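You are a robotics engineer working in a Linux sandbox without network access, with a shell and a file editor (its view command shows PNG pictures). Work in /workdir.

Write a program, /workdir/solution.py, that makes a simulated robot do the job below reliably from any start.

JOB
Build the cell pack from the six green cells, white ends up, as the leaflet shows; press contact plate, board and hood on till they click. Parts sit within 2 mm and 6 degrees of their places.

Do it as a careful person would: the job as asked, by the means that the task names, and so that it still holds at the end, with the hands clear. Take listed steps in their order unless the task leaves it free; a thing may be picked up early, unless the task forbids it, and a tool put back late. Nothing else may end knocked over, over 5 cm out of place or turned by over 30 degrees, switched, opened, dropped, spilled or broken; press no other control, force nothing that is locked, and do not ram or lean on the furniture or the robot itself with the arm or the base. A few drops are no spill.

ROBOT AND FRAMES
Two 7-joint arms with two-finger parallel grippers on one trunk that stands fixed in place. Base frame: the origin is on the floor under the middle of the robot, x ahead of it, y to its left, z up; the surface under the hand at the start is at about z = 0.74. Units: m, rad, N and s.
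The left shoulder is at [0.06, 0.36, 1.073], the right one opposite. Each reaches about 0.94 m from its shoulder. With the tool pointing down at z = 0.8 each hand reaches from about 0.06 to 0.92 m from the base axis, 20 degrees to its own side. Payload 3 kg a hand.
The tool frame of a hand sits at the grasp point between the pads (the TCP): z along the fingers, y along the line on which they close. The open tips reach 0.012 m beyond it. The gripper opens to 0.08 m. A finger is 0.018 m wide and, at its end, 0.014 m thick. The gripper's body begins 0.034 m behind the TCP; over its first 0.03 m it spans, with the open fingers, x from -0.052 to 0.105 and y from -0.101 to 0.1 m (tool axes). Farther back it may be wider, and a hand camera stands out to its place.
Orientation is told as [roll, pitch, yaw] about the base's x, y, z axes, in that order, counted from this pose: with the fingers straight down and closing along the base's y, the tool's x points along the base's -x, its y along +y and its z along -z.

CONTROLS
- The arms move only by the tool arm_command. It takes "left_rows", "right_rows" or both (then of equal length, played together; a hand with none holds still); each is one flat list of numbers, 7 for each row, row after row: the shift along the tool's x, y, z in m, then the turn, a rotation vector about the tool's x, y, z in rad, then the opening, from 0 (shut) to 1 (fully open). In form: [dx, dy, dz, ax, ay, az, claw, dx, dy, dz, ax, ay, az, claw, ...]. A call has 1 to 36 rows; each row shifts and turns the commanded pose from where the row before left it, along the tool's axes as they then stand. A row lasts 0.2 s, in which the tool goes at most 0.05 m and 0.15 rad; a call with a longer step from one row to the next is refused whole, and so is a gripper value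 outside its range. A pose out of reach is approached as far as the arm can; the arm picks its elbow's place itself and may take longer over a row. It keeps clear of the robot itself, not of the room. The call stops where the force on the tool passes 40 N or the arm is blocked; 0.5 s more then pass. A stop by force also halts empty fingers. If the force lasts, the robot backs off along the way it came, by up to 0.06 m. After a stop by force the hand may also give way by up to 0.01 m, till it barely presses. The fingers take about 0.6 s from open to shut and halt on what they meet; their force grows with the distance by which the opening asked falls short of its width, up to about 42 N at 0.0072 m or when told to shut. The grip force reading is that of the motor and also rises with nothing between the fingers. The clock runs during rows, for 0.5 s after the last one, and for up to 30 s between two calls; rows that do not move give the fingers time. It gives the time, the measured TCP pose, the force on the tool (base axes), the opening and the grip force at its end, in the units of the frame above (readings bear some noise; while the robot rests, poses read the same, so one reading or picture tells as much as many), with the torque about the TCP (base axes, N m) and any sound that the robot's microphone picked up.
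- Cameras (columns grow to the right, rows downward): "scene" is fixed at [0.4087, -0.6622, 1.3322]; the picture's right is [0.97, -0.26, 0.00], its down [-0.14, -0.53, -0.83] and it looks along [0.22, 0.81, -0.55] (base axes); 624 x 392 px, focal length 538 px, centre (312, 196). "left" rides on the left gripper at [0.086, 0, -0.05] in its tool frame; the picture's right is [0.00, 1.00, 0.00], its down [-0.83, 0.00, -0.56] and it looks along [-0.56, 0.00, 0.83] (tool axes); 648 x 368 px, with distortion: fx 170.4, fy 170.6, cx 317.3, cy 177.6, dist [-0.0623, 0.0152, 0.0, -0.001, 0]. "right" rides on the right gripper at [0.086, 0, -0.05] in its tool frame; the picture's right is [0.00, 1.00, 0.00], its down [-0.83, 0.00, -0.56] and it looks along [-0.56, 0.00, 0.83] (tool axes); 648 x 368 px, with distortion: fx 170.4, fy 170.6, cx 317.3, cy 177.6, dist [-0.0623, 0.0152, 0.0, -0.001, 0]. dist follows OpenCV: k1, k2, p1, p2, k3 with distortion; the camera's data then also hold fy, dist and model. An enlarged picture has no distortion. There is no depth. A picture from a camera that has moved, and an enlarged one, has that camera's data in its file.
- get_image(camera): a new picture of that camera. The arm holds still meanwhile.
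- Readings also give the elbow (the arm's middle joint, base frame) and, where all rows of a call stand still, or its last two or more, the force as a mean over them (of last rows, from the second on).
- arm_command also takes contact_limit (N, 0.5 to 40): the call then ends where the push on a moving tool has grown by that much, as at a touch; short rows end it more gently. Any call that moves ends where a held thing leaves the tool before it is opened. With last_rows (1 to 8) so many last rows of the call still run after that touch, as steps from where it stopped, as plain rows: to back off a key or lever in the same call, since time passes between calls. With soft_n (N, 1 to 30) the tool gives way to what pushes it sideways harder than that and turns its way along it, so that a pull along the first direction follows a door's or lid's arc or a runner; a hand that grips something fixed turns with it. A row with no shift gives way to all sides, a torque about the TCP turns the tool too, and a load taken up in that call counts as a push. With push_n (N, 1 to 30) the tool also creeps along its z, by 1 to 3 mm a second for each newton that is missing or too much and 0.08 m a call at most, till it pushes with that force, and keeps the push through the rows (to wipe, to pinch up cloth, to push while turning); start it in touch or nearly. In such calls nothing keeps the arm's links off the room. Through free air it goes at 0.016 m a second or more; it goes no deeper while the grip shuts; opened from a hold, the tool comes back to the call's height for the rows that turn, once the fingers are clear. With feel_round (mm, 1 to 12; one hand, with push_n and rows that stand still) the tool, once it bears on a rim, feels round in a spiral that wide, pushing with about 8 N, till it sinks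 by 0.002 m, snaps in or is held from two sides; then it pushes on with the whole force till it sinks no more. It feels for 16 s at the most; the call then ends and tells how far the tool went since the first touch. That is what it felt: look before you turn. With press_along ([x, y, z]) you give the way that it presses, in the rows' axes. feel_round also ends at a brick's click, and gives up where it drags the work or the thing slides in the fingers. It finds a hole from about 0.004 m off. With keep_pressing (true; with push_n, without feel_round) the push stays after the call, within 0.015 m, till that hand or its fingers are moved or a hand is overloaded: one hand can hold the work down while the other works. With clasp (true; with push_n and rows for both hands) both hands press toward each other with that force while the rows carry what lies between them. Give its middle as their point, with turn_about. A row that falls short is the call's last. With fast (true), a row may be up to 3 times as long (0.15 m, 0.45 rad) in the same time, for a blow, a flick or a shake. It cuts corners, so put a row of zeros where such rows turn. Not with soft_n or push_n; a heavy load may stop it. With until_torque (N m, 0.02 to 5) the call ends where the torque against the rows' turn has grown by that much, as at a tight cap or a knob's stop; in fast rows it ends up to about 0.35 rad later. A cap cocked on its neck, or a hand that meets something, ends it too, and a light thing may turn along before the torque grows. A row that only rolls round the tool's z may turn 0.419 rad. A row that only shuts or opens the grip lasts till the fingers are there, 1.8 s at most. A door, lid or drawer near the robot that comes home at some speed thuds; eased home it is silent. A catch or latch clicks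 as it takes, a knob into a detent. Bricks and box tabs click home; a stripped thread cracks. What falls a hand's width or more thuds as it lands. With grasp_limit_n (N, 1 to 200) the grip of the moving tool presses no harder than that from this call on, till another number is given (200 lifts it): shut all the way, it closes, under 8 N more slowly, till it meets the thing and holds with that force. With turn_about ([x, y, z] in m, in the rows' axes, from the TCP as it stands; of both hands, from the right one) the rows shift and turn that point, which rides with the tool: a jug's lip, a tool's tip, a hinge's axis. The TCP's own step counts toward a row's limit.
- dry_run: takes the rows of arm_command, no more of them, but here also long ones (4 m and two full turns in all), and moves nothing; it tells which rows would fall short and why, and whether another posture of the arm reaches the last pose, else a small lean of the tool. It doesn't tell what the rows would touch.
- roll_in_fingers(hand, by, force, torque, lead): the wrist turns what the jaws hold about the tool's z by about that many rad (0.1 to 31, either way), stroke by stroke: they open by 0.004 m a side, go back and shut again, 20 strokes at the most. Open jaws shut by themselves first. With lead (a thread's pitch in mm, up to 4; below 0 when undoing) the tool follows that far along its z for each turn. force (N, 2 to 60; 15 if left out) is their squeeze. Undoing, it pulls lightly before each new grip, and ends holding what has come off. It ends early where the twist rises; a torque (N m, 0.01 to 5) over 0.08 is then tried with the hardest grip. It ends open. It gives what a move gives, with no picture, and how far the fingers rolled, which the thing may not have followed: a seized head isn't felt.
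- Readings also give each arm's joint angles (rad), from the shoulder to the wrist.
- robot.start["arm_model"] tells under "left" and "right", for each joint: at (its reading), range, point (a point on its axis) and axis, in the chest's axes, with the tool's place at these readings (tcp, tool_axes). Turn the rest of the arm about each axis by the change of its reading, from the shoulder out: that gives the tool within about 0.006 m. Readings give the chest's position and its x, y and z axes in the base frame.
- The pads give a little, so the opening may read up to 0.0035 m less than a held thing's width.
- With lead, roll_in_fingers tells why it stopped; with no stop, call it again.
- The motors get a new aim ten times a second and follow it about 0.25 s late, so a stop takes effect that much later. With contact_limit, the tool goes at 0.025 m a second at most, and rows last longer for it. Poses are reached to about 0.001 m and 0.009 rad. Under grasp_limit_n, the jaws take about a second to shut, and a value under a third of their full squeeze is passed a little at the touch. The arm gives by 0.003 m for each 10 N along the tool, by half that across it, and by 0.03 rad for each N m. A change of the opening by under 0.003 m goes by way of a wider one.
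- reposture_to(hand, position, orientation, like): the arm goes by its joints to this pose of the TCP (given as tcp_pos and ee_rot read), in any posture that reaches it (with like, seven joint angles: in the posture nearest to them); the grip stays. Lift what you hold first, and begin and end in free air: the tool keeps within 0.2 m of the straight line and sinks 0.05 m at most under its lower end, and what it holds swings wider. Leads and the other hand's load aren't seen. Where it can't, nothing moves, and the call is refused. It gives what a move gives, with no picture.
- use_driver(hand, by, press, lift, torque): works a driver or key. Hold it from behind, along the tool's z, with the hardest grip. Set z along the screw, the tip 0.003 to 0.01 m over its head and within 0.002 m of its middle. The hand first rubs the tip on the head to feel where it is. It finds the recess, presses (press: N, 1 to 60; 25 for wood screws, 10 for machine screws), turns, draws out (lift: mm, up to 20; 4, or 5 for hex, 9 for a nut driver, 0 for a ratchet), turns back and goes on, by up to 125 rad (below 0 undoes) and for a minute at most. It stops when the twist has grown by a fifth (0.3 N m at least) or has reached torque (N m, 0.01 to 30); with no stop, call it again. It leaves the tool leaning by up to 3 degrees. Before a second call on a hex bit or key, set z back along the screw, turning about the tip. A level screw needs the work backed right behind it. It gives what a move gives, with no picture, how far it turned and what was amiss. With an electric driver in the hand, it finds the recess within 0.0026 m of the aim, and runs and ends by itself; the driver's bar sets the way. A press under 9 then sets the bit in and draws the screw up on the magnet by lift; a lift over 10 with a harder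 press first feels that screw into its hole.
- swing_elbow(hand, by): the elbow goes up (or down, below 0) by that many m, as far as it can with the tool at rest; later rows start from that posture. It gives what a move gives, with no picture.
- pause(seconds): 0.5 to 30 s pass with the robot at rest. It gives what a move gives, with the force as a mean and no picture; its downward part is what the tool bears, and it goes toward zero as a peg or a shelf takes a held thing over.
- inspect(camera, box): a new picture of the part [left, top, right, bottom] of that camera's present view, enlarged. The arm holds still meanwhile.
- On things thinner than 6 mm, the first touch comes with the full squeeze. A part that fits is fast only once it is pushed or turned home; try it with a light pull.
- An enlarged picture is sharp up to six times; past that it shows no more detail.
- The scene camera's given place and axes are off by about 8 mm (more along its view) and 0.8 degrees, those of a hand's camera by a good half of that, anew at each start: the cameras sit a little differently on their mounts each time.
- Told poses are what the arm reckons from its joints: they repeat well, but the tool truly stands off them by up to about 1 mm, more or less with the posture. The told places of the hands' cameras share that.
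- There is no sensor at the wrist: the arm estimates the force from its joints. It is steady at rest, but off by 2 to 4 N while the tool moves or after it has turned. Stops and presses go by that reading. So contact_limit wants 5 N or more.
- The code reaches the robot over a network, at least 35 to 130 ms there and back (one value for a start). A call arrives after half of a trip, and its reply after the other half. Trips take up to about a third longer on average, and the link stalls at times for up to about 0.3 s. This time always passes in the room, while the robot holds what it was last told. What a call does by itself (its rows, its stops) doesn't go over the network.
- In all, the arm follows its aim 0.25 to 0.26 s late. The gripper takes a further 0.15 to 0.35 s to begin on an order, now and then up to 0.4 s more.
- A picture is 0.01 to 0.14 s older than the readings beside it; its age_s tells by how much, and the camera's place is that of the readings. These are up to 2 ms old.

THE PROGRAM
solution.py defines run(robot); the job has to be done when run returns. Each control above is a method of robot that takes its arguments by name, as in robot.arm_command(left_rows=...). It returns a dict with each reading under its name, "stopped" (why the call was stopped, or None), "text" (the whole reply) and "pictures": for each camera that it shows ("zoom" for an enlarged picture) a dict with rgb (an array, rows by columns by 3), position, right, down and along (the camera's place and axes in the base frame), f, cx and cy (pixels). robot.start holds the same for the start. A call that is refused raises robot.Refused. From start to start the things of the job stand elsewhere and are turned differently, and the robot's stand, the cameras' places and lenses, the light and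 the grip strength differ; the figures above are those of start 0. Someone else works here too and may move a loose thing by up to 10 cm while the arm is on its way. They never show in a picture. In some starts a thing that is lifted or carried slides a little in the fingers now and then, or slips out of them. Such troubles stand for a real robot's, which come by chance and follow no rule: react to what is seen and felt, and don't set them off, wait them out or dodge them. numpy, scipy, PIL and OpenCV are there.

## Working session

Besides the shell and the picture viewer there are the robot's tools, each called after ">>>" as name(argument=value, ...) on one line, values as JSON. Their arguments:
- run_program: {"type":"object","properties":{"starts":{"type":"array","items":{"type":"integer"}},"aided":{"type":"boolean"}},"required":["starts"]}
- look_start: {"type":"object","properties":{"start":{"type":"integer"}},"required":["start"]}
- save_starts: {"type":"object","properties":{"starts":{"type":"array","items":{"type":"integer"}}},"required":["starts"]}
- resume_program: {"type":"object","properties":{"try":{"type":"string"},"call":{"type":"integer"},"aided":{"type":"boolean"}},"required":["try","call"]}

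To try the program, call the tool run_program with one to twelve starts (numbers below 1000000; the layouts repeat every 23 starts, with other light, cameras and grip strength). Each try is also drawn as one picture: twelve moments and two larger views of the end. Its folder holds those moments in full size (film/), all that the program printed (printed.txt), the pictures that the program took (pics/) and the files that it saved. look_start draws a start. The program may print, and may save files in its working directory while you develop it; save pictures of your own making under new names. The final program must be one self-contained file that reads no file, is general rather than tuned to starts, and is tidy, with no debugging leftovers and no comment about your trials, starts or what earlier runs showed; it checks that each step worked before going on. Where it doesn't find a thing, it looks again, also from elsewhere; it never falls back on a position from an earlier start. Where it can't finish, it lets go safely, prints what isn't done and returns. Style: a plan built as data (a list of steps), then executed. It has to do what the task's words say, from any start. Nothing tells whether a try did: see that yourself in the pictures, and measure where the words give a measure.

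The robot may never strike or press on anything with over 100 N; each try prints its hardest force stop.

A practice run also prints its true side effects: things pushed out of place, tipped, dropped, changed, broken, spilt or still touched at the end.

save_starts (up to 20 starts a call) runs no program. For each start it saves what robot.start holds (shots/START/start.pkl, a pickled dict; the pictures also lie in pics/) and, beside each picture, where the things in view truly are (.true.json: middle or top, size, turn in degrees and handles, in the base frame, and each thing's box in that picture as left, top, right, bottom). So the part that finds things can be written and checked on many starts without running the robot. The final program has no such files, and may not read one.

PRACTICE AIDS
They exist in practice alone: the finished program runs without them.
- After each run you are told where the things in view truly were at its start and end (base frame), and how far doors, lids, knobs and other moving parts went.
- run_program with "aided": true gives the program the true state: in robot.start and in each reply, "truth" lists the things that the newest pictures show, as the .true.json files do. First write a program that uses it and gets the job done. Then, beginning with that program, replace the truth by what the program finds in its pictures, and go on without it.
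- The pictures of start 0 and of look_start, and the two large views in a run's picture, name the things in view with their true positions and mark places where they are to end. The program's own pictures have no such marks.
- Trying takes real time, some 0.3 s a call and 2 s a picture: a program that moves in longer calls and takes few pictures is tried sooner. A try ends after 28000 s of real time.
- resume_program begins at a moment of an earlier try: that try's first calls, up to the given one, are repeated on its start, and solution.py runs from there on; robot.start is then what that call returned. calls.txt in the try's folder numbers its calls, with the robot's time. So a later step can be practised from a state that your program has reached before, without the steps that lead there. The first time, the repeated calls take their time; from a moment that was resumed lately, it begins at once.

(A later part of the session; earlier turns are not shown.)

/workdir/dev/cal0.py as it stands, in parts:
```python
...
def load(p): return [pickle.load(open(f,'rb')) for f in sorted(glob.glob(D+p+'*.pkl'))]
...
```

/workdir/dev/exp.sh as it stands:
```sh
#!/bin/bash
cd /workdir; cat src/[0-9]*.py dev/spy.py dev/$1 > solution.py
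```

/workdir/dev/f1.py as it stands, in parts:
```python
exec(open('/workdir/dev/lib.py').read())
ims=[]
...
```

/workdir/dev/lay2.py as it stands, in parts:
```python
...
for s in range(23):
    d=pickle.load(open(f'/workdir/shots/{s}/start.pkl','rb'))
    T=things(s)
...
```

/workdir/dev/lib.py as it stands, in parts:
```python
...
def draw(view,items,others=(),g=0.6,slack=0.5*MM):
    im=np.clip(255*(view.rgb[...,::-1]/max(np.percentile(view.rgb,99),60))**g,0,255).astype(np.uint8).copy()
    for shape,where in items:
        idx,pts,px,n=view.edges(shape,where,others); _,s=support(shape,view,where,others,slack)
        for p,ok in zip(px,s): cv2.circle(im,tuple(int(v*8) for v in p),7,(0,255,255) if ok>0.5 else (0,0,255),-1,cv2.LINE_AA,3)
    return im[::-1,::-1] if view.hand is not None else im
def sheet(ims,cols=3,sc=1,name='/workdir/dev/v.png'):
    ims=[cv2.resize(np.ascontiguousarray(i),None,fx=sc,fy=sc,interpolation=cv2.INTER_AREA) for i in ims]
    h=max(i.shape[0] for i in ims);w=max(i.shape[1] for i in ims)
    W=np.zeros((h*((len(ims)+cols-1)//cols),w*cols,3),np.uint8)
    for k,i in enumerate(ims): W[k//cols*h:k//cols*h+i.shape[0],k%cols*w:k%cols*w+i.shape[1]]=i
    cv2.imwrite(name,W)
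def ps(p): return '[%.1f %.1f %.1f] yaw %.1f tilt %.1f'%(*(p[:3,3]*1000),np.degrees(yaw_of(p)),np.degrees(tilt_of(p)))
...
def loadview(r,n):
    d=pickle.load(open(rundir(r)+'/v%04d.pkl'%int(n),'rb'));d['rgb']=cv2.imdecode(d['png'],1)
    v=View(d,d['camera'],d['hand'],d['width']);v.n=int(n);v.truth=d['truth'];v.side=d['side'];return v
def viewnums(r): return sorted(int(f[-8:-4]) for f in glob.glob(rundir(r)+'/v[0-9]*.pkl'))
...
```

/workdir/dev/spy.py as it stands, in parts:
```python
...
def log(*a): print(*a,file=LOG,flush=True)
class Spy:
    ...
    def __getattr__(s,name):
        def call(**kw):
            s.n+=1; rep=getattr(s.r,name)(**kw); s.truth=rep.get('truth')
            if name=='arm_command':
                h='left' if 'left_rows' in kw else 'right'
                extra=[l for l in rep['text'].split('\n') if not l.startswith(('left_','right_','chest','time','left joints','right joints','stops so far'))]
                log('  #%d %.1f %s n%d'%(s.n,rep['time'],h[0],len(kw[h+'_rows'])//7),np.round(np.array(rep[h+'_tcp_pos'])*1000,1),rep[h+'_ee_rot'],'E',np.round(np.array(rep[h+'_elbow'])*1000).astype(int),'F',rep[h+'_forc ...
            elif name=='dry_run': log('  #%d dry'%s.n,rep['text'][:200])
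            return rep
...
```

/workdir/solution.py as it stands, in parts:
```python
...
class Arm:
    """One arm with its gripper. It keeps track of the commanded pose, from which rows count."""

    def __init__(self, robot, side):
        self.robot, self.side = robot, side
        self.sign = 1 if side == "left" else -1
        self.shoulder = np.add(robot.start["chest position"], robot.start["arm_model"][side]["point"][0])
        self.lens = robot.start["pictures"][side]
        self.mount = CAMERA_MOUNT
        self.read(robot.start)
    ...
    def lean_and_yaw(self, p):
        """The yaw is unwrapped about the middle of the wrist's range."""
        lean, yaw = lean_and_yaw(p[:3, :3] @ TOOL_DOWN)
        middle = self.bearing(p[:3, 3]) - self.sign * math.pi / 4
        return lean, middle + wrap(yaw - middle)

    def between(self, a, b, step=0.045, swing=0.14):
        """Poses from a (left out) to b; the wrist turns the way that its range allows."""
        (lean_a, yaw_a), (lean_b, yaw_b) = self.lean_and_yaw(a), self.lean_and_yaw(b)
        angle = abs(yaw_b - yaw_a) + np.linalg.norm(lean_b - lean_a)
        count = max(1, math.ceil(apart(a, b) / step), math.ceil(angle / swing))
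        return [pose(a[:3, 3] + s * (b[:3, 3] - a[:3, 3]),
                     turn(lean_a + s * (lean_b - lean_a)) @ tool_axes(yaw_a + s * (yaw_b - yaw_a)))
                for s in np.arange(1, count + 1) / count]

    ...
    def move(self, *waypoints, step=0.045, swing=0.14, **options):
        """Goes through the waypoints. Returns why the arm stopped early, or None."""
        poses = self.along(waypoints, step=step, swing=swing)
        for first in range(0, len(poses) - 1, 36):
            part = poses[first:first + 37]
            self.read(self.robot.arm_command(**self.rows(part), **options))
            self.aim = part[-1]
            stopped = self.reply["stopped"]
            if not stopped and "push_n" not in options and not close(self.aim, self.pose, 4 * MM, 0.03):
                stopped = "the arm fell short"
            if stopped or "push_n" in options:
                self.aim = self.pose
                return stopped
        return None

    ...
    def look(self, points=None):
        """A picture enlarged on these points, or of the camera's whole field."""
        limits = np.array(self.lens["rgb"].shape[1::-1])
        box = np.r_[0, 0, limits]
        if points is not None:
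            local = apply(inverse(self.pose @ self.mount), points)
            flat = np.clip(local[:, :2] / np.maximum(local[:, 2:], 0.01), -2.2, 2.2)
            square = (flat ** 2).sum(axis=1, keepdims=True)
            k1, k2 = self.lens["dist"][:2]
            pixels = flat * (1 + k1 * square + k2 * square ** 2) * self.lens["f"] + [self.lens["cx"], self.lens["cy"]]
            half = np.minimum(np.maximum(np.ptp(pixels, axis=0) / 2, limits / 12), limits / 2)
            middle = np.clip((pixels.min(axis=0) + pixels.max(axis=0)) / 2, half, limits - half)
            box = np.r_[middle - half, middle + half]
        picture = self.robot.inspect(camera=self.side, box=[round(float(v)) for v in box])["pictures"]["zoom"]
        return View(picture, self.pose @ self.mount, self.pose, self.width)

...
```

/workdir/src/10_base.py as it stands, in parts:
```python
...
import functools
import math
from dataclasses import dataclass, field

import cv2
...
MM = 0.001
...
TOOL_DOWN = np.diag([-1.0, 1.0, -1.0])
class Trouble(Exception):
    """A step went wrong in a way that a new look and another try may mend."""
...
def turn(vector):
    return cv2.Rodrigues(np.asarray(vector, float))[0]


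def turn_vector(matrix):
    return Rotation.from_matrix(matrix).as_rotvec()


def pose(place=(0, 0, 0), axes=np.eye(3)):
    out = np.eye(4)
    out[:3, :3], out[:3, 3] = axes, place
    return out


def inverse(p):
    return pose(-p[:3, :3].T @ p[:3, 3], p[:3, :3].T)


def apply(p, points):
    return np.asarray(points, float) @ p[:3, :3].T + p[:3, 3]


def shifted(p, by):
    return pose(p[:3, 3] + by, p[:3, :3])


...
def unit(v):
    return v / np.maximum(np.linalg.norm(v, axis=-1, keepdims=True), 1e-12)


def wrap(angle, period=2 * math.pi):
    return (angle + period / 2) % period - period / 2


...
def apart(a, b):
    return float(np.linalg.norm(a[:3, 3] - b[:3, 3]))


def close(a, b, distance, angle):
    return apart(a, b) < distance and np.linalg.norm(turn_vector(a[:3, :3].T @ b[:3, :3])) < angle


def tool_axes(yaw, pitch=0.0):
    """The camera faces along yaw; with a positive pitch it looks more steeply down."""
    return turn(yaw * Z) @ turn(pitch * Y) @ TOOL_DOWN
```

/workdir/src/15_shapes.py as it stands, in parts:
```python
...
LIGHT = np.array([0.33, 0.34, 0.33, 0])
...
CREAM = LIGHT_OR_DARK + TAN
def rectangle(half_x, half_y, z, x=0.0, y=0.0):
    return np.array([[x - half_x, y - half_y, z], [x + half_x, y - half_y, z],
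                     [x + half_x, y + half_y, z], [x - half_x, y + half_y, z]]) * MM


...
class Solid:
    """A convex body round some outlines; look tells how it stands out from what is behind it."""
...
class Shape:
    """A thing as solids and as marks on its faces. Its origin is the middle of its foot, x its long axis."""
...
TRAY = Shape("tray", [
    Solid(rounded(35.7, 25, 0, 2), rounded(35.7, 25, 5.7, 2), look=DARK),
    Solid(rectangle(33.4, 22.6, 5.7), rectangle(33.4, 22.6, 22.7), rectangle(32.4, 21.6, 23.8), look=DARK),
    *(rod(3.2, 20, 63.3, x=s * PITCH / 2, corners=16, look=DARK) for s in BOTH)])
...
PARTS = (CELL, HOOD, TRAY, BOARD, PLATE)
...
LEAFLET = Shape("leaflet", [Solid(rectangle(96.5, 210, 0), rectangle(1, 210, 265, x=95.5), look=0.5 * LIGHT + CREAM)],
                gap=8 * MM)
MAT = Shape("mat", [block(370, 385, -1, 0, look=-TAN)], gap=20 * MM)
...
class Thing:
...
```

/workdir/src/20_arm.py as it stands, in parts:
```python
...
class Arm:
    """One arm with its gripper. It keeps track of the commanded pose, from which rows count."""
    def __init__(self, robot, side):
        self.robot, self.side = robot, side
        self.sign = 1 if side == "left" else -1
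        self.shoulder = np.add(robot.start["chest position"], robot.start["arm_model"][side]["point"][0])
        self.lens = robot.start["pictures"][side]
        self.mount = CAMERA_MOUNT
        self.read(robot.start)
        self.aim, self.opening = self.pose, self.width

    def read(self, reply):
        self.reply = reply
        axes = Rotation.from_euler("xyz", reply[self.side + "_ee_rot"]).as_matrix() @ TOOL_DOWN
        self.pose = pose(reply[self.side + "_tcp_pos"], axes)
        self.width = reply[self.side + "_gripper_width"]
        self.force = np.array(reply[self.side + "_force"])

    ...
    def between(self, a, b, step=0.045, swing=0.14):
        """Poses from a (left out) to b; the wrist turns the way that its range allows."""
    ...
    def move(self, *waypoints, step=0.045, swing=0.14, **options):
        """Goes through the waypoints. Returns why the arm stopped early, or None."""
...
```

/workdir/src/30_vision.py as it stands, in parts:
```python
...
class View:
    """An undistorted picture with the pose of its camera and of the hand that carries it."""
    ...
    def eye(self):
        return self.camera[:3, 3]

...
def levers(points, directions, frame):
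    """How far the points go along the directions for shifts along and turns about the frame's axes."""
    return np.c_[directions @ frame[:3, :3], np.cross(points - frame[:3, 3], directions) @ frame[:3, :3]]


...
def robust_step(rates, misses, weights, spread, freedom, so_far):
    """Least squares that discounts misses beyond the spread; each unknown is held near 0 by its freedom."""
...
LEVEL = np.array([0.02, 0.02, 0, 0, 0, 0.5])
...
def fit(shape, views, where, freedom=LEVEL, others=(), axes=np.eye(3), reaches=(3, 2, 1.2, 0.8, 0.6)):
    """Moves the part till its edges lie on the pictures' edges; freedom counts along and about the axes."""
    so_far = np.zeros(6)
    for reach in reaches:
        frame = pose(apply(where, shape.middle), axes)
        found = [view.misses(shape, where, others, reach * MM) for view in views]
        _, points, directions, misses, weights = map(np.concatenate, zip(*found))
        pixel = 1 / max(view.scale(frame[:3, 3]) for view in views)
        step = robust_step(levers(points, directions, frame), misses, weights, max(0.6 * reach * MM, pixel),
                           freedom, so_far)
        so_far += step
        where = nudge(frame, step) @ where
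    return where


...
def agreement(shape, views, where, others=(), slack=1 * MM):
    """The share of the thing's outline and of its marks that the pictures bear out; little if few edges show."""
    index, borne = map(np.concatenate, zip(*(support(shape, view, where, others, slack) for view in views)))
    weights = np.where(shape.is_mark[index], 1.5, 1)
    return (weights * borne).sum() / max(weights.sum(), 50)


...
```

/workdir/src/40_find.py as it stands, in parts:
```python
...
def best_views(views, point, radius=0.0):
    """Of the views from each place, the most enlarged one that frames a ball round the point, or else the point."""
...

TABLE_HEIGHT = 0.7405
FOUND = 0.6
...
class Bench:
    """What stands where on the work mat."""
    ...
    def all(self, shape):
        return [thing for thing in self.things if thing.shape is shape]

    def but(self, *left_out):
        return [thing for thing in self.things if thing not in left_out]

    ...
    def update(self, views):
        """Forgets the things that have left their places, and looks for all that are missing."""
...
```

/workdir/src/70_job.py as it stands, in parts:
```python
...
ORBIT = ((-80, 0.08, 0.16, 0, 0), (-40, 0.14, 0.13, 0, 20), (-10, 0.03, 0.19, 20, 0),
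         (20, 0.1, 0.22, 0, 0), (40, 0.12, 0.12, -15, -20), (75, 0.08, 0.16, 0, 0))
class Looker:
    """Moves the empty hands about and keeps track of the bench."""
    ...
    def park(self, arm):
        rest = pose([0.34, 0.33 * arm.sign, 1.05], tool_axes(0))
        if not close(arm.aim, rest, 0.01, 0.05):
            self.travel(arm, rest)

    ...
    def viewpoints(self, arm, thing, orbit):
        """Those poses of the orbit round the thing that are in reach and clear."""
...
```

```bash
cd /workdir && grep '^Q\|leant' runs/012_start13/log.txt | cut -c1-200
```

```text
Q start [0.066 0.354 1.399] [-0.   -0.24  0.08  2.54  0.02  0.84  0.05] 0.0
Q (0.46, 0.12, 1.1, 0, 0) [0.043 0.335 1.398] [ 0.18 -0.28  0.34  2.28  0.1   1.13  0.46] 4.4
Q (0.46, 0.12, 0.88, 0, 0) [0.165 0.312 1.379] [ 0.17  0.11  0.36  2.51 -0.08  0.53  0.6 ] 6.2
Q (0.46, 0.12, 0.88, -1.5, 0) [0.168 0.317 1.378] [ 0.05  0.12  0.48  2.51 -0.11  0.53 -0.88] 9.2
Q (0.46, 0.12, 0.88, -3, 0) [0.172 0.322 1.378] [-0.09  0.13  0.61  2.51 -0.14  0.53 -2.36] 12.3
Q (0.46, 0.12, 0.88, 0, 0) [0.165 0.312 1.379] [ 0.2   0.11  0.33  2.52 -0.07  0.52  0.59] 17.5
Q (0.46, 0.12, 0.88, 1, 0) [0.163 0.309 1.379] [ 0.28  0.11  0.25  2.52 -0.05  0.52  1.58] 19.9
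Q (0.46, 0.12, 0.88, 0, 0) [0.165 0.311 1.379] [ 0.21  0.11  0.32  2.52 -0.07  0.52  0.6 ] 22.5
Q rest [0.164 0.311 1.379] [ 0.21  0.11  0.32  2.52 -0.07  0.52  0.6 ] 26.1
Q (0.44, 0, 0.88, 0, 0) [0.192 0.275 1.36 ] [ 0.38  0.25  0.37  2.32 -0.17  0.59  0.88] 27.6
Q (0.66, 0.03, 0.88, 0, 0) [0.301 0.273 1.275] [ 0.25  0.66  0.29  1.66 -0.24  0.86  0.64] 29.4
Q (0.46, 0.12, 0.88, 0, 0) [0.166 0.313 1.378] [ 0.15  0.11  0.38  2.52 -0.08  0.52  0.6 ] 31.2
Q swing [0.166 0.313 1.378] [ 0.15  0.11  0.38  2.52 -0.08  0.52  0.6 ] 32.1
Q time: 32.1 None
Q (0.46, 0.12, 0.9, 0, 0) [0.149 0.315 1.384] [ 0.15  0.06  0.39  2.51 -0.04  0.58  0.56] 33.1
Q (0.44, 0, 0.88, 0, 0) [0.195 0.279 1.359] [ 0.32  0.26  0.43  2.32 -0.19  0.6   0.89] 34.7
Q (0.66, 0.03, 0.88, 0, 0) [0.304 0.277 1.274] [ 0.22  0.66  0.33  1.65 -0.26  0.87  0.65] 36.6
Q (0.46, 0.12, 0.88, 0, 0) [0.166 0.315 1.379] [ 0.11  0.11  0.42  2.52 -0.09  0.52  0.6 ] 38.4
Q (0.7, 0.3, 0.88, 0, 0) [0.29  0.367 1.305] [-0.11  0.53  0.22  1.85 -0.15  0.78  0.19] 40.7
Q (0.46, 0.12, 0.88, 0, 0) [0.165 0.313 1.379] [ 0.14  0.11  0.39  2.52 -0.08  0.52  0.6 ] 43.0
Q swing [0.166 0.313 1.378] [ 0.14  0.11  0.39  2.52 -0.08  0.52  0.6 ] 43.9
Q (0.46, 0.12, 1.1, 0, 0) [0.039 0.329 1.397] [ 0.1  -0.29  0.41  2.29  0.13  1.13  0.44] 45.7
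Q (0.38, 0.3, 1.05, 0, 0) [-0.082  0.353  1.367] [ 0.04 -0.7   0.14  2.76  0.11  1.08  0.09] 47.5
```

```bash
cd /workdir && cat > dev/e6.py <<'EOF'
def run(robot):
    robot=Spy(robot)
    J=Looker(robot);L,R=J.arms;J.park(R)
    D=[]
    def st(t): log('Q',t,np.round(L.reply['left_elbow'],3),np.round(L.reply['left_joint angles'],2),L.reply['time']);D.append((t,L.pose,L.reply['left_joint angles'],L.reply['left_elbow']))
    def go(x,y,z,yaw=0,p=0): G=pose([x,y,z],tool_axes(yaw,p));L.move(G,G);st((x,y,z,yaw,p))
    def sw(): L.read(robot.swing_elbow(hand='left',by=0.2));st('swing')
    st('start');J.bench.mat=Thing(MAT,pose([.63,.175,.74]))
    go(.46,.12,1.1)
    for xy in ((.485,.147),(.66,.13),(.66,.03)):
        for k,G in enumerate(J.viewpoints(L,Thing(TRAY,pose([*xy,.74])),ORBIT)): L.move(G,G);st(k)
        go(.46,.12,.95);sw()
    for yaw in (0,-1.5,-3):
        go(.55,.15,.9,yaw)
        for p in (.6,0,-.6,0): go(.55,.15,.9,yaw,p)
        sw()
    pickle.dump(D,open('q.pkl','wb'))
EOF
dev/exp.sh e6.py
```

```text
(no output)
```

>>> run_program(starts=[13])

```text
start 13: the program ran to its end; ended at 87 s after 44 calls; force stops 0; side effects: none; picture: runs/013_start13/film.png
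truly, at the start (base frame, m): cell tray middle [0.676, -0.169, 0.772], turned -85.0 degrees; green cell middle [0.641, 0.059, 0.773], turned 84.0 degrees; green cell middle [0.696, 0.195, 0.773], turned -15.0 degrees; green cell middle [0.738, 0.175, 0.773], turned 16.0 degrees; green cell middle [0.616, 0.411, 0.773], turned -2.0 degrees; green cell middle [0.762, 0.538, 0.773], turned -69.0 degrees; green cell middle [0.51, 0.227, 0.773], turned -102.0 degrees; contact plate middle [0.611, 0.152, 0.746], turned 123.0 degrees; usb board middle [0.661, -0.016, 0.746], turned 146.0 degrees; case hood middle [0.754, -0.082, 0.78], turned -178.0 degrees; battery cover middle [0.7, -0.336, 0.755], turned -90.0 degrees; dead cell middle [0.686, 0.422, 0.778], turned -90.0 degrees; circuit board middle [0.7, -0.42, 0.755], turned -90.0 degrees; wide parts rest middle [0.7, -0.42, 0.746], turned -90.0 degrees; dead cell middle [0.734, 0.326, 0.778], turned -90.0 degrees; cell stand middle [0.71, 0.35, 0.749], turned -90.0 degrees
truly, at the end (base frame, m): cell tray middle [0.676, -0.169, 0.772], turned -85.0 degrees; green cell middle [0.641, 0.059, 0.773], turned 84.0 degrees; green cell middle [0.696, 0.195, 0.773], turned -15.0 degrees; green cell middle [0.738, 0.175, 0.773], turned 16.0 degrees; green cell middle [0.616, 0.411, 0.773], turned -2.0 degrees; green cell middle [0.762, 0.538, 0.773], turned -69.0 degrees; green cell middle [0.51, 0.227, 0.773], turned -102.0 degrees; contact plate middle [0.611, 0.152, 0.746], turned 123.0 degrees; usb board middle [0.661, -0.016, 0.746], turned 146.0 degrees; case hood middle [0.754, -0.082, 0.78], turned -178.0 degrees; dead cell middle [0.734, 0.326, 0.778], turned -90.0 degrees; board rest middle [0.76, 0.025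, 0.747], turned -90.0 degrees; cell stand middle [0.71, 0.35, 0.749], turned -90.0 degrees; dead cell middle [0.686, 0.422, 0.778], turned -90.0 degrees; leaflet middle [0.914, 0.16, 0.873], turned -93.0 degrees
```

```bash
cd /workdir && grep '^Q\|leant' runs/013_start13/log.txt | cut -c1-200
```

```text
Q start [0.066 0.354 1.399] [-0.   -0.24  0.08  2.54  0.02  0.84  0.05] 0.0
Q (0.46, 0.12, 1.1, 0, 0) [0.043 0.335 1.398] [ 0.18 -0.28  0.34  2.28  0.1   1.13  0.46] 4.4
Q 0 [0.172 0.313 1.376] [ 0.24  0.13  0.23  2.48 -0.06  0.54 -1.34] 8.0
Q 1 [0.175 0.324 1.376] [ 0.24  0.12  0.09  2.56 -0.02  0.45 -0.47] 10.4
Q 2 [0.225 0.283 1.345] [ 0.38  0.34  0.11  2.09 -0.1   1.07 -0.08] 12.1
Q 3 [0.118 0.329 1.393] [ 0.38 -0.05  0.09  2.51  0.    0.69  0.35] 14.3
Q 4 [0.17  0.297 1.374] [ 0.54  0.14 -0.04  2.6  -0.54  0.18  0.91] 15.6
Q 5 [0.169 0.306 1.376] [ 0.46  0.13 -0.    2.48 -0.    0.54  1.3 ] 18.2
Q (0.46, 0.12, 0.95, 0, 0) [0.115 0.326 1.393] [ 0.48 -0.06  0.06  2.48  0.    0.72  0.54] 20.4
Q swing [0.115 0.326 1.393] [ 0.48 -0.06  0.06  2.48  0.    0.72  0.54] 21.4
Q 0 [0.281 0.296 1.305] [ 0.22  0.53  0.17  1.84 -0.12  0.78 -1.31] 24.8
Q 1 [0.273 0.293 1.311] [ 0.33  0.5  -0.06  1.95  0.05  0.69 -0.48] 27.2
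Q 2 [0.323 0.241 1.226] [ 0.45  0.83 -0.08  1.26  0.    1.4  -0.17] 28.8
Q 3 [0.236 0.274 1.334] [ 0.52  0.39 -0.16  1.89  0.08  0.87  0.3 ] 31.1
Q 4 [0.247 0.24  1.313] [ 0.65  0.5  -0.21  2.04 -0.04  0.38  0.49] 32.4
Q 5 [0.259 0.238 1.302] [ 0.67  0.55 -0.34  1.84  0.25  0.79  1.14] 35.0
Q (0.46, 0.12, 0.95, 0, 0) [0.117 0.331 1.393] [ 0.76 -0.06 -0.22  2.48 -0.02  0.71  0.55] 37.2
Q swing [0.117 0.33  1.393] [ 0.76 -0.06 -0.22  2.48 -0.02  0.72  0.55] 38.2
Q 0 [0.281 0.235 1.278] [ 0.52  0.64 -0.    1.65  0.    0.86 -1.39] 41.8
Q 1 [0.274 0.233 1.285] [ 0.61  0.61 -0.22  1.77  0.18  0.78 -0.55] 44.2
Q 2 [0.324 0.188 1.159] [ 0.64  1.05 -0.22  0.87  0.13  1.57 -0.21] 45.9
Q 3 [0.238 0.217 1.306] [ 0.79  0.53 -0.33  1.69  0.2   0.95  0.23] 48.1
Q 4 [0.231 0.18  1.286] [ 0.93  0.62 -0.36  1.87  0.2   0.46  0.33] 49.3
Q 5 [0.251 0.18  1.267] [ 0.9   0.7  -0.48  1.64  0.39  0.9   1.07] 51.9
Q (0.46, 0.12, 0.95, 0, 0) [0.12  0.337 1.393] [ 1.06 -0.07 -0.52  2.49 -0.05  0.71  0.57] 54.0
Q swing [0.12  0.337 1.393] [ 1.06 -0.07 -0.52  2.49 -0.05  0.71  0.57] 54.9
Q (0.55, 0.15, 0.9, 0, 0) [0.181 0.266 1.362] [ 0.94  0.25 -0.53  2.28  0.21  0.66  0.25] 56.3
Q (0.55, 0.15, 0.9, 0, 0.6) [0.254 0.232 1.302] [ 0.74  0.56 -0.47  1.77  0.39  1.49  0.1 ] 58.1
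Q (0.55, 0.15, 0.9, 0, 0) [0.18  0.265 1.362] [ 0.95  0.25 -0.54  2.28  0.21  0.65  0.26] 60.0
Q (0.55, 0.15, 0.9, 0, -0.6) [0.144 0.208 1.35 ] [ 1.48  0.39 -1.03  2.59 -0.13 -0.18  0.7 ] 61.9
Q (0.55, 0.15, 0.9, 0, 0) [0.181 0.27  1.363] [ 0.9   0.24 -0.49  2.28  0.19  0.65  0.26] 63.7
Q swing [0.181 0.27  1.363] [ 0.9   0.24 -0.49  2.28  0.18  0.65  0.27] 64.6
Q (0.55, 0.15, 0.9, -1.5, 0) [0.189 0.285 1.363] [ 0.67  0.22 -0.26  2.28  0.09  0.65 -1.16] 67.6
Q (0.55, 0.15, 0.9, -1.5, 0.6) [0.204 0.222 1.332] [ 0.92  0.41 -0.4   2.01 -0.37  1.13 -0.75] 69.5
Q (0.55, 0.15, 0.9, -1.5, 0) [0.188 0.285 1.364] [ 0.68  0.22 -0.28  2.28  0.1   0.65 -1.17] 71.3
Q (0.55, 0.15, 0.9, -1.5, -0.6) [0.196 0.312 1.366] [ 0.37  0.2  -0.06  2.34  1.08  0.65 -2.09] 73.1
Q (0.55, 0.15, 0.9, -1.5, 0) [0.19  0.287 1.364] [ 0.64  0.22 -0.23  2.28  0.09  0.65 -1.16] 74.9
Q swing [0.19  0.287 1.364] [ 0.64  0.22 -0.23  2.28  0.09  0.65 -1.16] 75.8
Q (0.55, 0.15, 0.9, -3, 0) [0.194 0.296 1.364] [ 0.49  0.22 -0.09  2.28  0.03  0.65 -2.62] 78.8
Q (0.55, 0.15, 0.9, -3, 0.6) [0.174 0.272 1.366] [ 1.03  0.23 -0.7   2.41 -1.4   0.15 -1.25] 80.7
Q (0.55, 0.15, 0.9, -3, 0) [0.193 0.293 1.364] [ 0.54  0.22 -0.13  2.28  0.05  0.65 -2.63] 82.5
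Q (0.55, 0.15, 0.9, -3, -0.6) [0.267 0.284 1.314] [ 0.38  0.49 -0.07  1.82  0.28  1.4  -2.82] 84.3
Q (0.55, 0.15, 0.9, -3, 0) [0.193 0.296 1.364] [ 0.51  0.22 -0.1   2.28  0.04  0.64 -2.63] 86.2
Q swing [0.193 0.296 1.364] [ 0.51  0.22 -0.1   2.28  0.04  0.64 -2.63] 87.2
```

```bash
cd /workdir && cat > dev/k1.py <<'EOF'
exec(open('/workdir/dev/lib.py').read())
import re
class R: pass
def mk(s):
    r=R();r.start=pickle.load(open(f'/workdir/shots/{s}/start.pkl','rb'));return Arm(r,'left'),r.start['arm_model']['left'],np.array(r.start['chest position'])
def fk(m,c,q):
    T=np.eye(4);P=[];A=[]
    for p,a,at,v in zip(m['point'],m['axis'],m['at'],q):
        p=np.add(p,c);P.append(apply(T,p));A.append(T[:3,:3]@a);T=T@pose(p,turn(np.multiply(a,v-at)))@pose(-p)
    return T@pose(np.add(m['tcp'],c),np.array(m['tool_axes']).T),np.array(P),np.array(A)
def follow(m,c,q,poses,w=np.ones(7),it=3):
    q=np.array(q,float)
    for g in poses:
        for _ in range(it):
            T,P,A=fk(m,c,q);J=np.r_[np.cross(A,T[:3,3]-P).T,A.T]*w
            e=np.r_[g[:3,3]-T[:3,3],turn_vector(g[:3,:3]@T[:3,:3].T)]
            q+=w*(J.T@np.linalg.solve(J@J.T+1e-5*np.eye(6),e))
    return q,fk(m,c,q)[1]
a,m,c=mk(13)
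D=pickle.load(open('/workdir/runs/013_start13/q.pkl','rb'))
for p,n in list(zip(D,D[1:]))[::2]:
    q,P=follow(m,c,p[2],a.between(p[1],n[1]));print(n[0],np.round(np.subtract(n[2],p[2])[[0,2]],2),np.round(q-n[2],2),np.round(P[3]-n[3],3))
for s in (11,7):
    a,m,c=mk(s);q=m['at'];cur=a.pose
    for l in open(f'/workdir/runs/011_start{s}/log.txt'):
        g=re.match(r'  #\d+ \S+ l n\d+ \[(.*?)\] \[(.*?)\]',l)
        if g:
            G=pose(np.array(g[1].split(),float)/1000,Rotation.from_euler('xyz',eval(g[2])).as_matrix()@TOOL_DOWN)
            q,P=follow(m,c,q,a.between(cur,G));cur=G
    print(s,q.round(2),P[3].round(3))
EOF
python3 dev/k1.py
```

```text
(0.46, 0.12, 1.1, 0, 0) [0.18 0.26] [-0.  0.  0.  0.  0.  0.  0.] [-0.  0.  0.]
1 [-0.   -0.14] [ 0. -0. -0.  0.  0.  0.  0.] [0. 0. 0.]
3 [-0.   -0.02] [ 0.01 -0.   -0.01 -0.   -0.    0.    0.  ] [-0. -0. -0.]
5 [-0.08  0.03] [ 0.  0. -0. -0.  0.  0. -0.] [ 0.  0. -0.]
swing [0. 0.] [ 0.  0.  0. -0.  0.  0.  0.] [ 0. -0. -0.]
1 [ 0.1  -0.23] [-0.02 -0.    0.02 -0.   -0.02 -0.    0.01] [0.001 0.003 0.   ]
3 [ 0.08 -0.08] [ 0.01  0.   -0.01 -0.    0.    0.   -0.  ] [ 0.    -0.001 -0.   ]
5 [ 0.02 -0.13] [-0.02 -0.    0.02  0.   -0.02 -0.    0.01] [0.001 0.003 0.   ]
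swing [0. 0.] [ 0.  0.  0. -0.  0. -0. -0.] [0.    0.001 0.   ]
1 [ 0.09 -0.21] [-0.01 -0.    0.01 -0.   -0.01 -0.    0.01] [ 0.     0.001 -0.   ]
3 [ 0.16 -0.11] [ 0.01  0.   -0.01  0.    0.01 -0.   -0.  ] [-0.001 -0.001 -0.   ]
5 [-0.03 -0.12] [ 0.01  0.   -0.02 -0.    0.02  0.01 -0.01] [-0.001 -0.002 -0.001]
swing [0. 0.] [ 0.  0.  0. -0.  0.  0. -0.] [ 0. -0. -0.]
(0.55, 0.15, 0.9, 0, 0.6) [-0.19  0.06] [-0.01 -0.    0.02 -0.   -0.01 -0.    0.01] [0.001 0.002 0.   ]
(0.55, 0.15, 0.9, 0, -0.6) [ 0.53 -0.49] [ 0.01  0.01 -0.03 -0.01 -0.14  0.    0.12] [ 0.001  0.001 -0.001]
swing [0. 0.] [-0.  0.  0. -0.  0.  0. -0.] [ 0.    -0.    -0.001]
(0.55, 0.15, 0.9, -1.5, 0.6) [ 0.25 -0.13] [-0.03 -0.01  0.04 -0.   -0.02  0.    0.01] [0.002 0.004 0.001]
(0.55, 0.15, 0.9, -1.5, -0.6) [-0.31  0.22] [ 0.   -0.   -0.01  0.    0.   -0.    0.  ] [-0. -0. -0.]
swing [0. 0.] [ 0.  0. -0.  0. -0.  0.  0.] [-0.  0. -0.]
(0.55, 0.15, 0.9, -3, 0.6) [ 0.54 -0.61] [-0.06 -0.01  0.06 -0.   -0.02  0.01  0.01] [0.002 0.005 0.001]
(0.55, 0.15, 0.9, -3, -0.6) [-0.16  0.07] [ 0.02  0.   -0.02 -0.    0.01  0.   -0.01] [-0.    -0.002 -0.001]
swing [0. 0.] [-0.  0. -0. -0.  0.  0. -0.] [ 0. -0. -0.]
11 [ 0.41 -0.76 -0.22  2.86 -0.17  1.03  0.46] [-0.079  0.439  1.358]
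7 [ 1.24 -0.44 -0.91  2.59 -0.46  0.88  0.97] [0.093 0.465 1.381]
```

```bash
cd /workdir
cat > src/20_arm.py <<'EOF'


# ---------------------------------------------------------------- arms

FULL_OPENING = 80 * MM
CAMERA_MOUNT = pose([0.086, 0.0, -0.05], np.array([[0, -0.8269, -0.5623], [1, 0, 0], [0, -0.5623, 0.8269]]))
ELBOW_RADIUS, WRIST_RADIUS = 0.105, 0.075


class Joints:
    """An arm's chain of joints, to foresee where its elbow and wrist go."""

    def __init__(self, model, chest):
        self.at, self.axes = np.array(model["at"]), unit(np.array(model["axis"]))
        self.points = np.add(model["point"], chest)
        self.tool = pose(np.add(model["tcp"], chest), np.transpose(model["tool_axes"]))
        self.low, self.high = np.transpose(model["range"])
        self.straight = self.at * [0, 1, 0, 1, 0, 1, 0]

    def chain(self, angles):
        """The tool's pose, and each joint's point and axis."""
        moved, points, axes = np.eye(4), [], []
        for point, axis, angle in zip(self.points, self.axes, angles - self.at):
            points.append(apply(moved, point))
            axes.append(moved[:3, :3] @ axis)
            moved = moved @ pose(point, turn(axis * angle)) @ pose(-point)
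        return moved @ self.tool, np.array(points), np.array(axes)

    def follow(self, angles, poses, wall):
        """The angles after the tool has gone through the poses; None if it can't, or if the arm would near the wall."""
        angles = np.array(angles)
        tool, points, axes = self.chain(angles)
        limits = np.maximum(wall - np.array([ELBOW_RADIUS, WRIST_RADIUS]), points[3:5, 1] + 2 * MM)
        for goal in poses:
            for _ in range(12):
                error = np.r_[goal[:3, 3] - tool[:3, 3], np.cross(tool[:3, :3].T, goal[:3, :3].T).sum(axis=0) / 2]
                if np.abs(error).max() < 1.5 * MM:
                    break
                rates = np.c_[np.cross(axes, tool[:3, 3] - points), axes]
                angles += rates @ np.linalg.solve(rates.T @ rates + 1e-4 * np.eye(6), error)
                tool, points, axes = self.chain(angles)
            else:
                return None
            if np.any((angles < self.low) | (angles > self.high)) or np.any(points[3:5, 1] > limits):
                return None
        return angles


class Arm:
    """One arm with its gripper. It keeps track of the commanded pose, from which rows count."""

    def __init__(self, robot, side):
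        self.robot, self.side = robot, side
        self.sign = 1 if side == "left" else -1
        self.joints = Joints(robot.start["arm_model"][side], robot.start["chest position"])
        self.shoulder = self.joints.points[0]
        self.rest = pose([0.38, 0.33 * self.sign, 0.96], tool_axes(-0.4 * self.sign))
        self.lens = robot.start["pictures"][side]
        self.mount = CAMERA_MOUNT
        self.wall = math.inf
        self.clicks = 0
        self.read(robot.start)
        self.aim, self.opening = self.pose, self.width

    def read(self, reply):
        self.stopped = reply.get("stopped")
        axes = Rotation.from_euler("xyz", reply[self.side + "_ee_rot"]).as_matrix() @ TOOL_DOWN
        self.pose = pose(reply[self.side + "_tcp_pos"], axes)
        self.angles = np.array(reply[self.side + "_joint angles"])
        self.width = reply[self.side + "_gripper_width"]
        self.force = np.array(reply[self.side + "_force"])
        self.clicks += len(re.findall(r"heard:.*(snap|click)", reply.get("text", "")))

    def bearing(self, place):
        return math.atan2(place[1] - self.shoulder[1], place[0] - self.shoulder[0])

    def lean_and_yaw(self, p):
        """The yaw is unwrapped about the middle of the wrist's range."""
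        lean, yaw = lean_and_yaw(p[:3, :3] @ TOOL_DOWN)
        middle = self.bearing(p[:3, 3]) - self.sign * math.pi / 4
        return lean, middle + wrap(yaw - middle)

    def between(self, a, b, step=0.045, swing=0.14):
        """Poses from a (left out) to b; the wrist turns the way that its range allows."""
        (lean_a, yaw_a), (lean_b, yaw_b) = self.lean_and_yaw(a), self.lean_and_yaw(b)
        angle = abs(yaw_b - yaw_a) + np.linalg.norm(lean_b - lean_a)
        count = max(1, math.ceil(apart(a, b) / step), math.ceil(angle / swing))
        return [pose(a[:3, 3] + s * (b[:3, 3] - a[:3, 3]),
                     turn(lean_a + s * (lean_b - lean_a)) @ tool_axes(yaw_a + s * (yaw_b - yaw_a)))
                for s in np.arange(1, count + 1) / count]

    def along(self, waypoints, **pace):
        return [waypoints[0]] + [p for a, b in zip(waypoints, waypoints[1:]) for p in self.between(a, b, **pace)]

    def stretch(self, p):
        """The wrist's distance from the shoulder."""
        back = p[:3, 3] - 0.207 * p[:3, 2] - self.shoulder
        along = back @ p[:3, 2]
        return math.hypot(along, np.linalg.norm(back - along * p[:3, 2]) - 0.088)

    def reaches(self, p):
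        """A quick test by the arm's length, the range of the wrist and the other hand's resting place."""
        twist = self.lean_and_yaw(p)[1] - self.bearing(p[:3, 3]) + self.sign * math.pi / 4
        from_other = np.linalg.norm(p[:2, 3] - self.rest[:2, 3] * [1, -1])
        return self.stretch(p) < 0.708 and abs(twist) < 2.65 and from_other > 0.24

    def posture(self, p):
        """The joint angles at this pose for an arm that isn't wound up, or None."""
        start = self.joints.straight
        return self.joints.follow(start, self.between(self.joints.chain(start)[0], p, 0.08, 0.3), self.wall)

    def can_follow(self, waypoints, angles):
        return angles is not None and self.joints.follow(angles, self.along(waypoints, swing=0.2), self.wall) is not None

    def unwind(self):
        """The shoulder's joints creep against each other as the hand goes about; this sets them back."""
        like = self.posture(self.aim)
        if like is not None:
            orientation = Rotation.from_matrix(self.aim[:3, :3] @ TOOL_DOWN).as_euler("xyz")
            self.read(self.robot.reposture_to(hand=self.side, position=self.aim[:3, 3].tolist(),
                                              orientation=orientation.tolist(), like=like.tolist()))
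            self.aim = self.pose

    def rows(self, poses):
        flat = []
        for a, b in zip(poses, poses[1:]):
            change = inverse(a) @ b
            flat += [*change[:3, 3], *turn_vector(change[:3, :3]), np.clip(self.opening / FULL_OPENING, 0, 1)]
        return {self.side + "_rows": [float(value) for value in flat]}

    def move(self, *waypoints, step=0.045, swing=0.14, **options):
        """Goes through the waypoints. Returns why the arm stopped early, or None."""
        poses = self.along([self.aim, *waypoints], step=step, swing=swing)
        for first in range(0, len(poses) - 1, 36):
            part = poses[first:first + 37]
            self.read(self.robot.arm_command(**self.rows(part), **options))
            self.aim = part[-1]
            if not self.stopped and "push_n" not in options and not close(self.aim, self.pose, 4 * MM, 0.03):
                self.stopped = "the arm fell short"
            if self.stopped or "push_n" in options:
                self.aim = self.pose
                break
        return self.stopped

    def go(self, *waypoints, **options):
        """A move that should meet nothing."""
        if self.move(*waypoints, **options):
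            raise Trouble(f"the {self.side} hand did not get where it should ({self.stopped.split(';')[0]})")

    def settle(self, goal, point=(0, 0, 0), within=0.35 * MM):
        """Goes to a pose in free air, and on till this point of the tool is over its place. Gives the aim's offset."""
        offset = np.zeros(3)
        self.go(goal, goal, step=0.02)
        for _ in range(3):
            error = (apply(goal, point) - apply(self.pose, point)) * [1, 1, 0.4]
            if np.linalg.norm(error) < within:
                break
            offset += 0.8 * error
            self.go(shifted(goal, offset + 2 * MM * Z), shifted(goal, offset), shifted(goal, offset))
        return offset

    def grip(self, opening, **options):
        self.opening = opening
        self.move(self.aim, **options)
        return self.width

    def look(self, points=None):
        """A picture enlarged on these points, or of the camera's whole field."""
        limits = np.array(self.lens["rgb"].shape[1::-1])
        box = np.r_[0, 0, limits]
        if points is not None:
            local = apply(inverse(self.pose @ self.mount), points)
            flat = np.clip(local[:, :2] / np.maximum(local[:, 2:], 0.01), -2.2, 2.2)
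            square = (flat ** 2).sum(axis=1, keepdims=True)
            k1, k2 = self.lens["dist"][:2]
            pixels = flat * (1 + k1 * square + k2 * square ** 2) * self.lens["f"] + [self.lens["cx"], self.lens["cy"]]
            half = np.minimum(np.maximum(np.ptp(pixels, axis=0) / 2, limits / 12), limits / 2)
            middle = np.clip((pixels.min(axis=0) + pixels.max(axis=0)) / 2, half, limits - half)
            box = np.r_[middle - half, middle + half]
        picture = self.robot.inspect(camera=self.side, box=[round(float(v)) for v in box])["pictures"]["zoom"]
        return View(picture, self.pose @ self.mount, self.pose, self.width)

    def lookouts(self):
        places = {"left": ((0.48, 0.12, 0.1), (0.52, 0.31, -0.1)), "right": ((0.52, 0.0, 0.0), (0.46, -0.2, 0.35))}
        return [pose([x, y, 1.1], tool_axes(yaw, -0.08)) for x, y, yaw in places[self.side]]

    def overlook(self):
        """Two pictures of the table this side of the fingers: its far part, and all of it."""
        fields = ([[-0.7, -0.47, 1], [0.7, 0.32, 1]], [[-1.4, -1.2, 1], [1.4, 0.32, 1]])
        return [self.look(apply(self.pose @ self.mount, corners)) for corners in fields]
EOF
python3 - <<'EOF'
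s=open('src/30_vision.py').read()
s=s.replace('''        step = robust_step(levers(points, directions, frame), misses, weights, max(0.6 * reach * MM, pixel),
                           freedom, so_far)
''','''        rates = levers(points, directions, frame)
        if shape.is_round:
            spin = where[:3, 2] @ axes
            rates[:, 3:] -= np.outer(rates[:, 3:] @ spin, spin)
        step = robust_step(rates, misses, weights, max(0.6 * reach * MM, pixel), freedom, so_far)
''')
open('src/30_vision.py','w').write(s)
s=open('src/10_base.py').read()
s=s.replace('import math\n','import math\nimport re\n')
open('src/10_base.py','w').write(s)
s=open('src/40_find.py').read()
s=s.replace('TABLE_HEIGHT = 0.7405','TABLE_HEIGHT = 0.74')
open('src/40_find.py','w').write(s)
EOF
cat > dev/f2.py <<'EOF'
exec(open('/workdir/dev/lib.py').read())
for r in ('11_3','11_19'):
    V=[loadview(r,n) for n in viewnums(r)[-8:]]
    b=Bench();t=time.time();b.update(V);print(r,round(time.time()-t,1),ps(b.mat.pose));lf=b.all(LEAFLET)[0]
    for top in (95.5,80,65,50,35,20):
      for hw in (210,):
        S=Shape('l',[Solid(rectangle(96.5,hw,0),rectangle(1,hw,265,x=top),look=.5*LIGHT+CREAM)],gap=8*MM)
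        p=fit(S,V,lf.pose,LEVEL,b.but(lf),reaches=(8,5,3,2,2));print(top,hw,ps(p),round(agreement(S,V,p,b.but(lf),1.5*MM),2))
    for th in b.things:
        if th.shape in PARTS: print(th.shape.name[:4],round(agreement(th.shape,best_views(V,th.middle),th.pose,b.but(th),2.5*MM),2),round(fit(th.shape,best_views(V,th.middle),th.pose,np.array([.02,.02,.02,0,0,.5]),b.but(th))[2,3]*1000,1),end='; ')
    print()
sheet([draw(v,[(t.shape,t.pose) for t in b.things]+[(MAT,b.mat.pose)],slack=1.5*MM) for v in V[::2]],2,1.3)
EOF
python3 dev/f2.py
```

```text
11_3 17.6 [680.2 123.3 740.0] yaw -0.1 tilt 0.0
95.5 210 [967.7 1.2 740.0] yaw 0.9 tilt 0.0 0.81
80 210 [967.7 1.3 740.0] yaw 0.9 tilt 0.0 0.83
65 210 [967.7 1.3 740.0] yaw 0.9 tilt 0.0 0.84
50 210 [967.6 1.2 740.0] yaw 0.9 tilt 0.0 0.87
35 210 [967.6 1.0 740.0] yaw 0.9 tilt 0.0 0.91
20 210 [967.8 1.1 740.0] yaw 0.9 tilt 0.0 0.91
cell 0.94 738.7; cell 0.94 739.9; cell 0.93 740.5; cell 0.91 737.9; cell 0.93 739.3; cell 0.83 736.0; hood 0.88 740.1; tray 0.96 738.2; boar 0.9 747.6; cont 0.93 739.6; 
11_19 17.7 [730.0 124.6 740.0] yaw 0.1 tilt 0.0
95.5 210 [1032.9 109.7 740.0] yaw 0.2 tilt 0.0 0.85
80 210 [1032.9 109.6 740.0] yaw 0.2 tilt 0.0 0.87
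65 210 [1032.8 109.7 740.0] yaw 0.2 tilt 0.0 0.89
50 210 [1032.8 109.9 740.0] yaw 0.2 tilt 0.0 0.92
35 210 [1032.8 110.0 740.0] yaw 0.2 tilt 0.0 0.91
20 210 [1032.8 110.0 740.0] yaw 0.2 tilt 0.0 0.93
cell 0.95 738.2; cell 0.95 738.3; cell 0.96 738.1; cell 0.86 737.9; cell 0.87 737.0; cell 0.81 738.7; hood 0.8 738.3; tray 0.97 737.4; boar 0.85 737.7; cont 0.93 737.8; 
```

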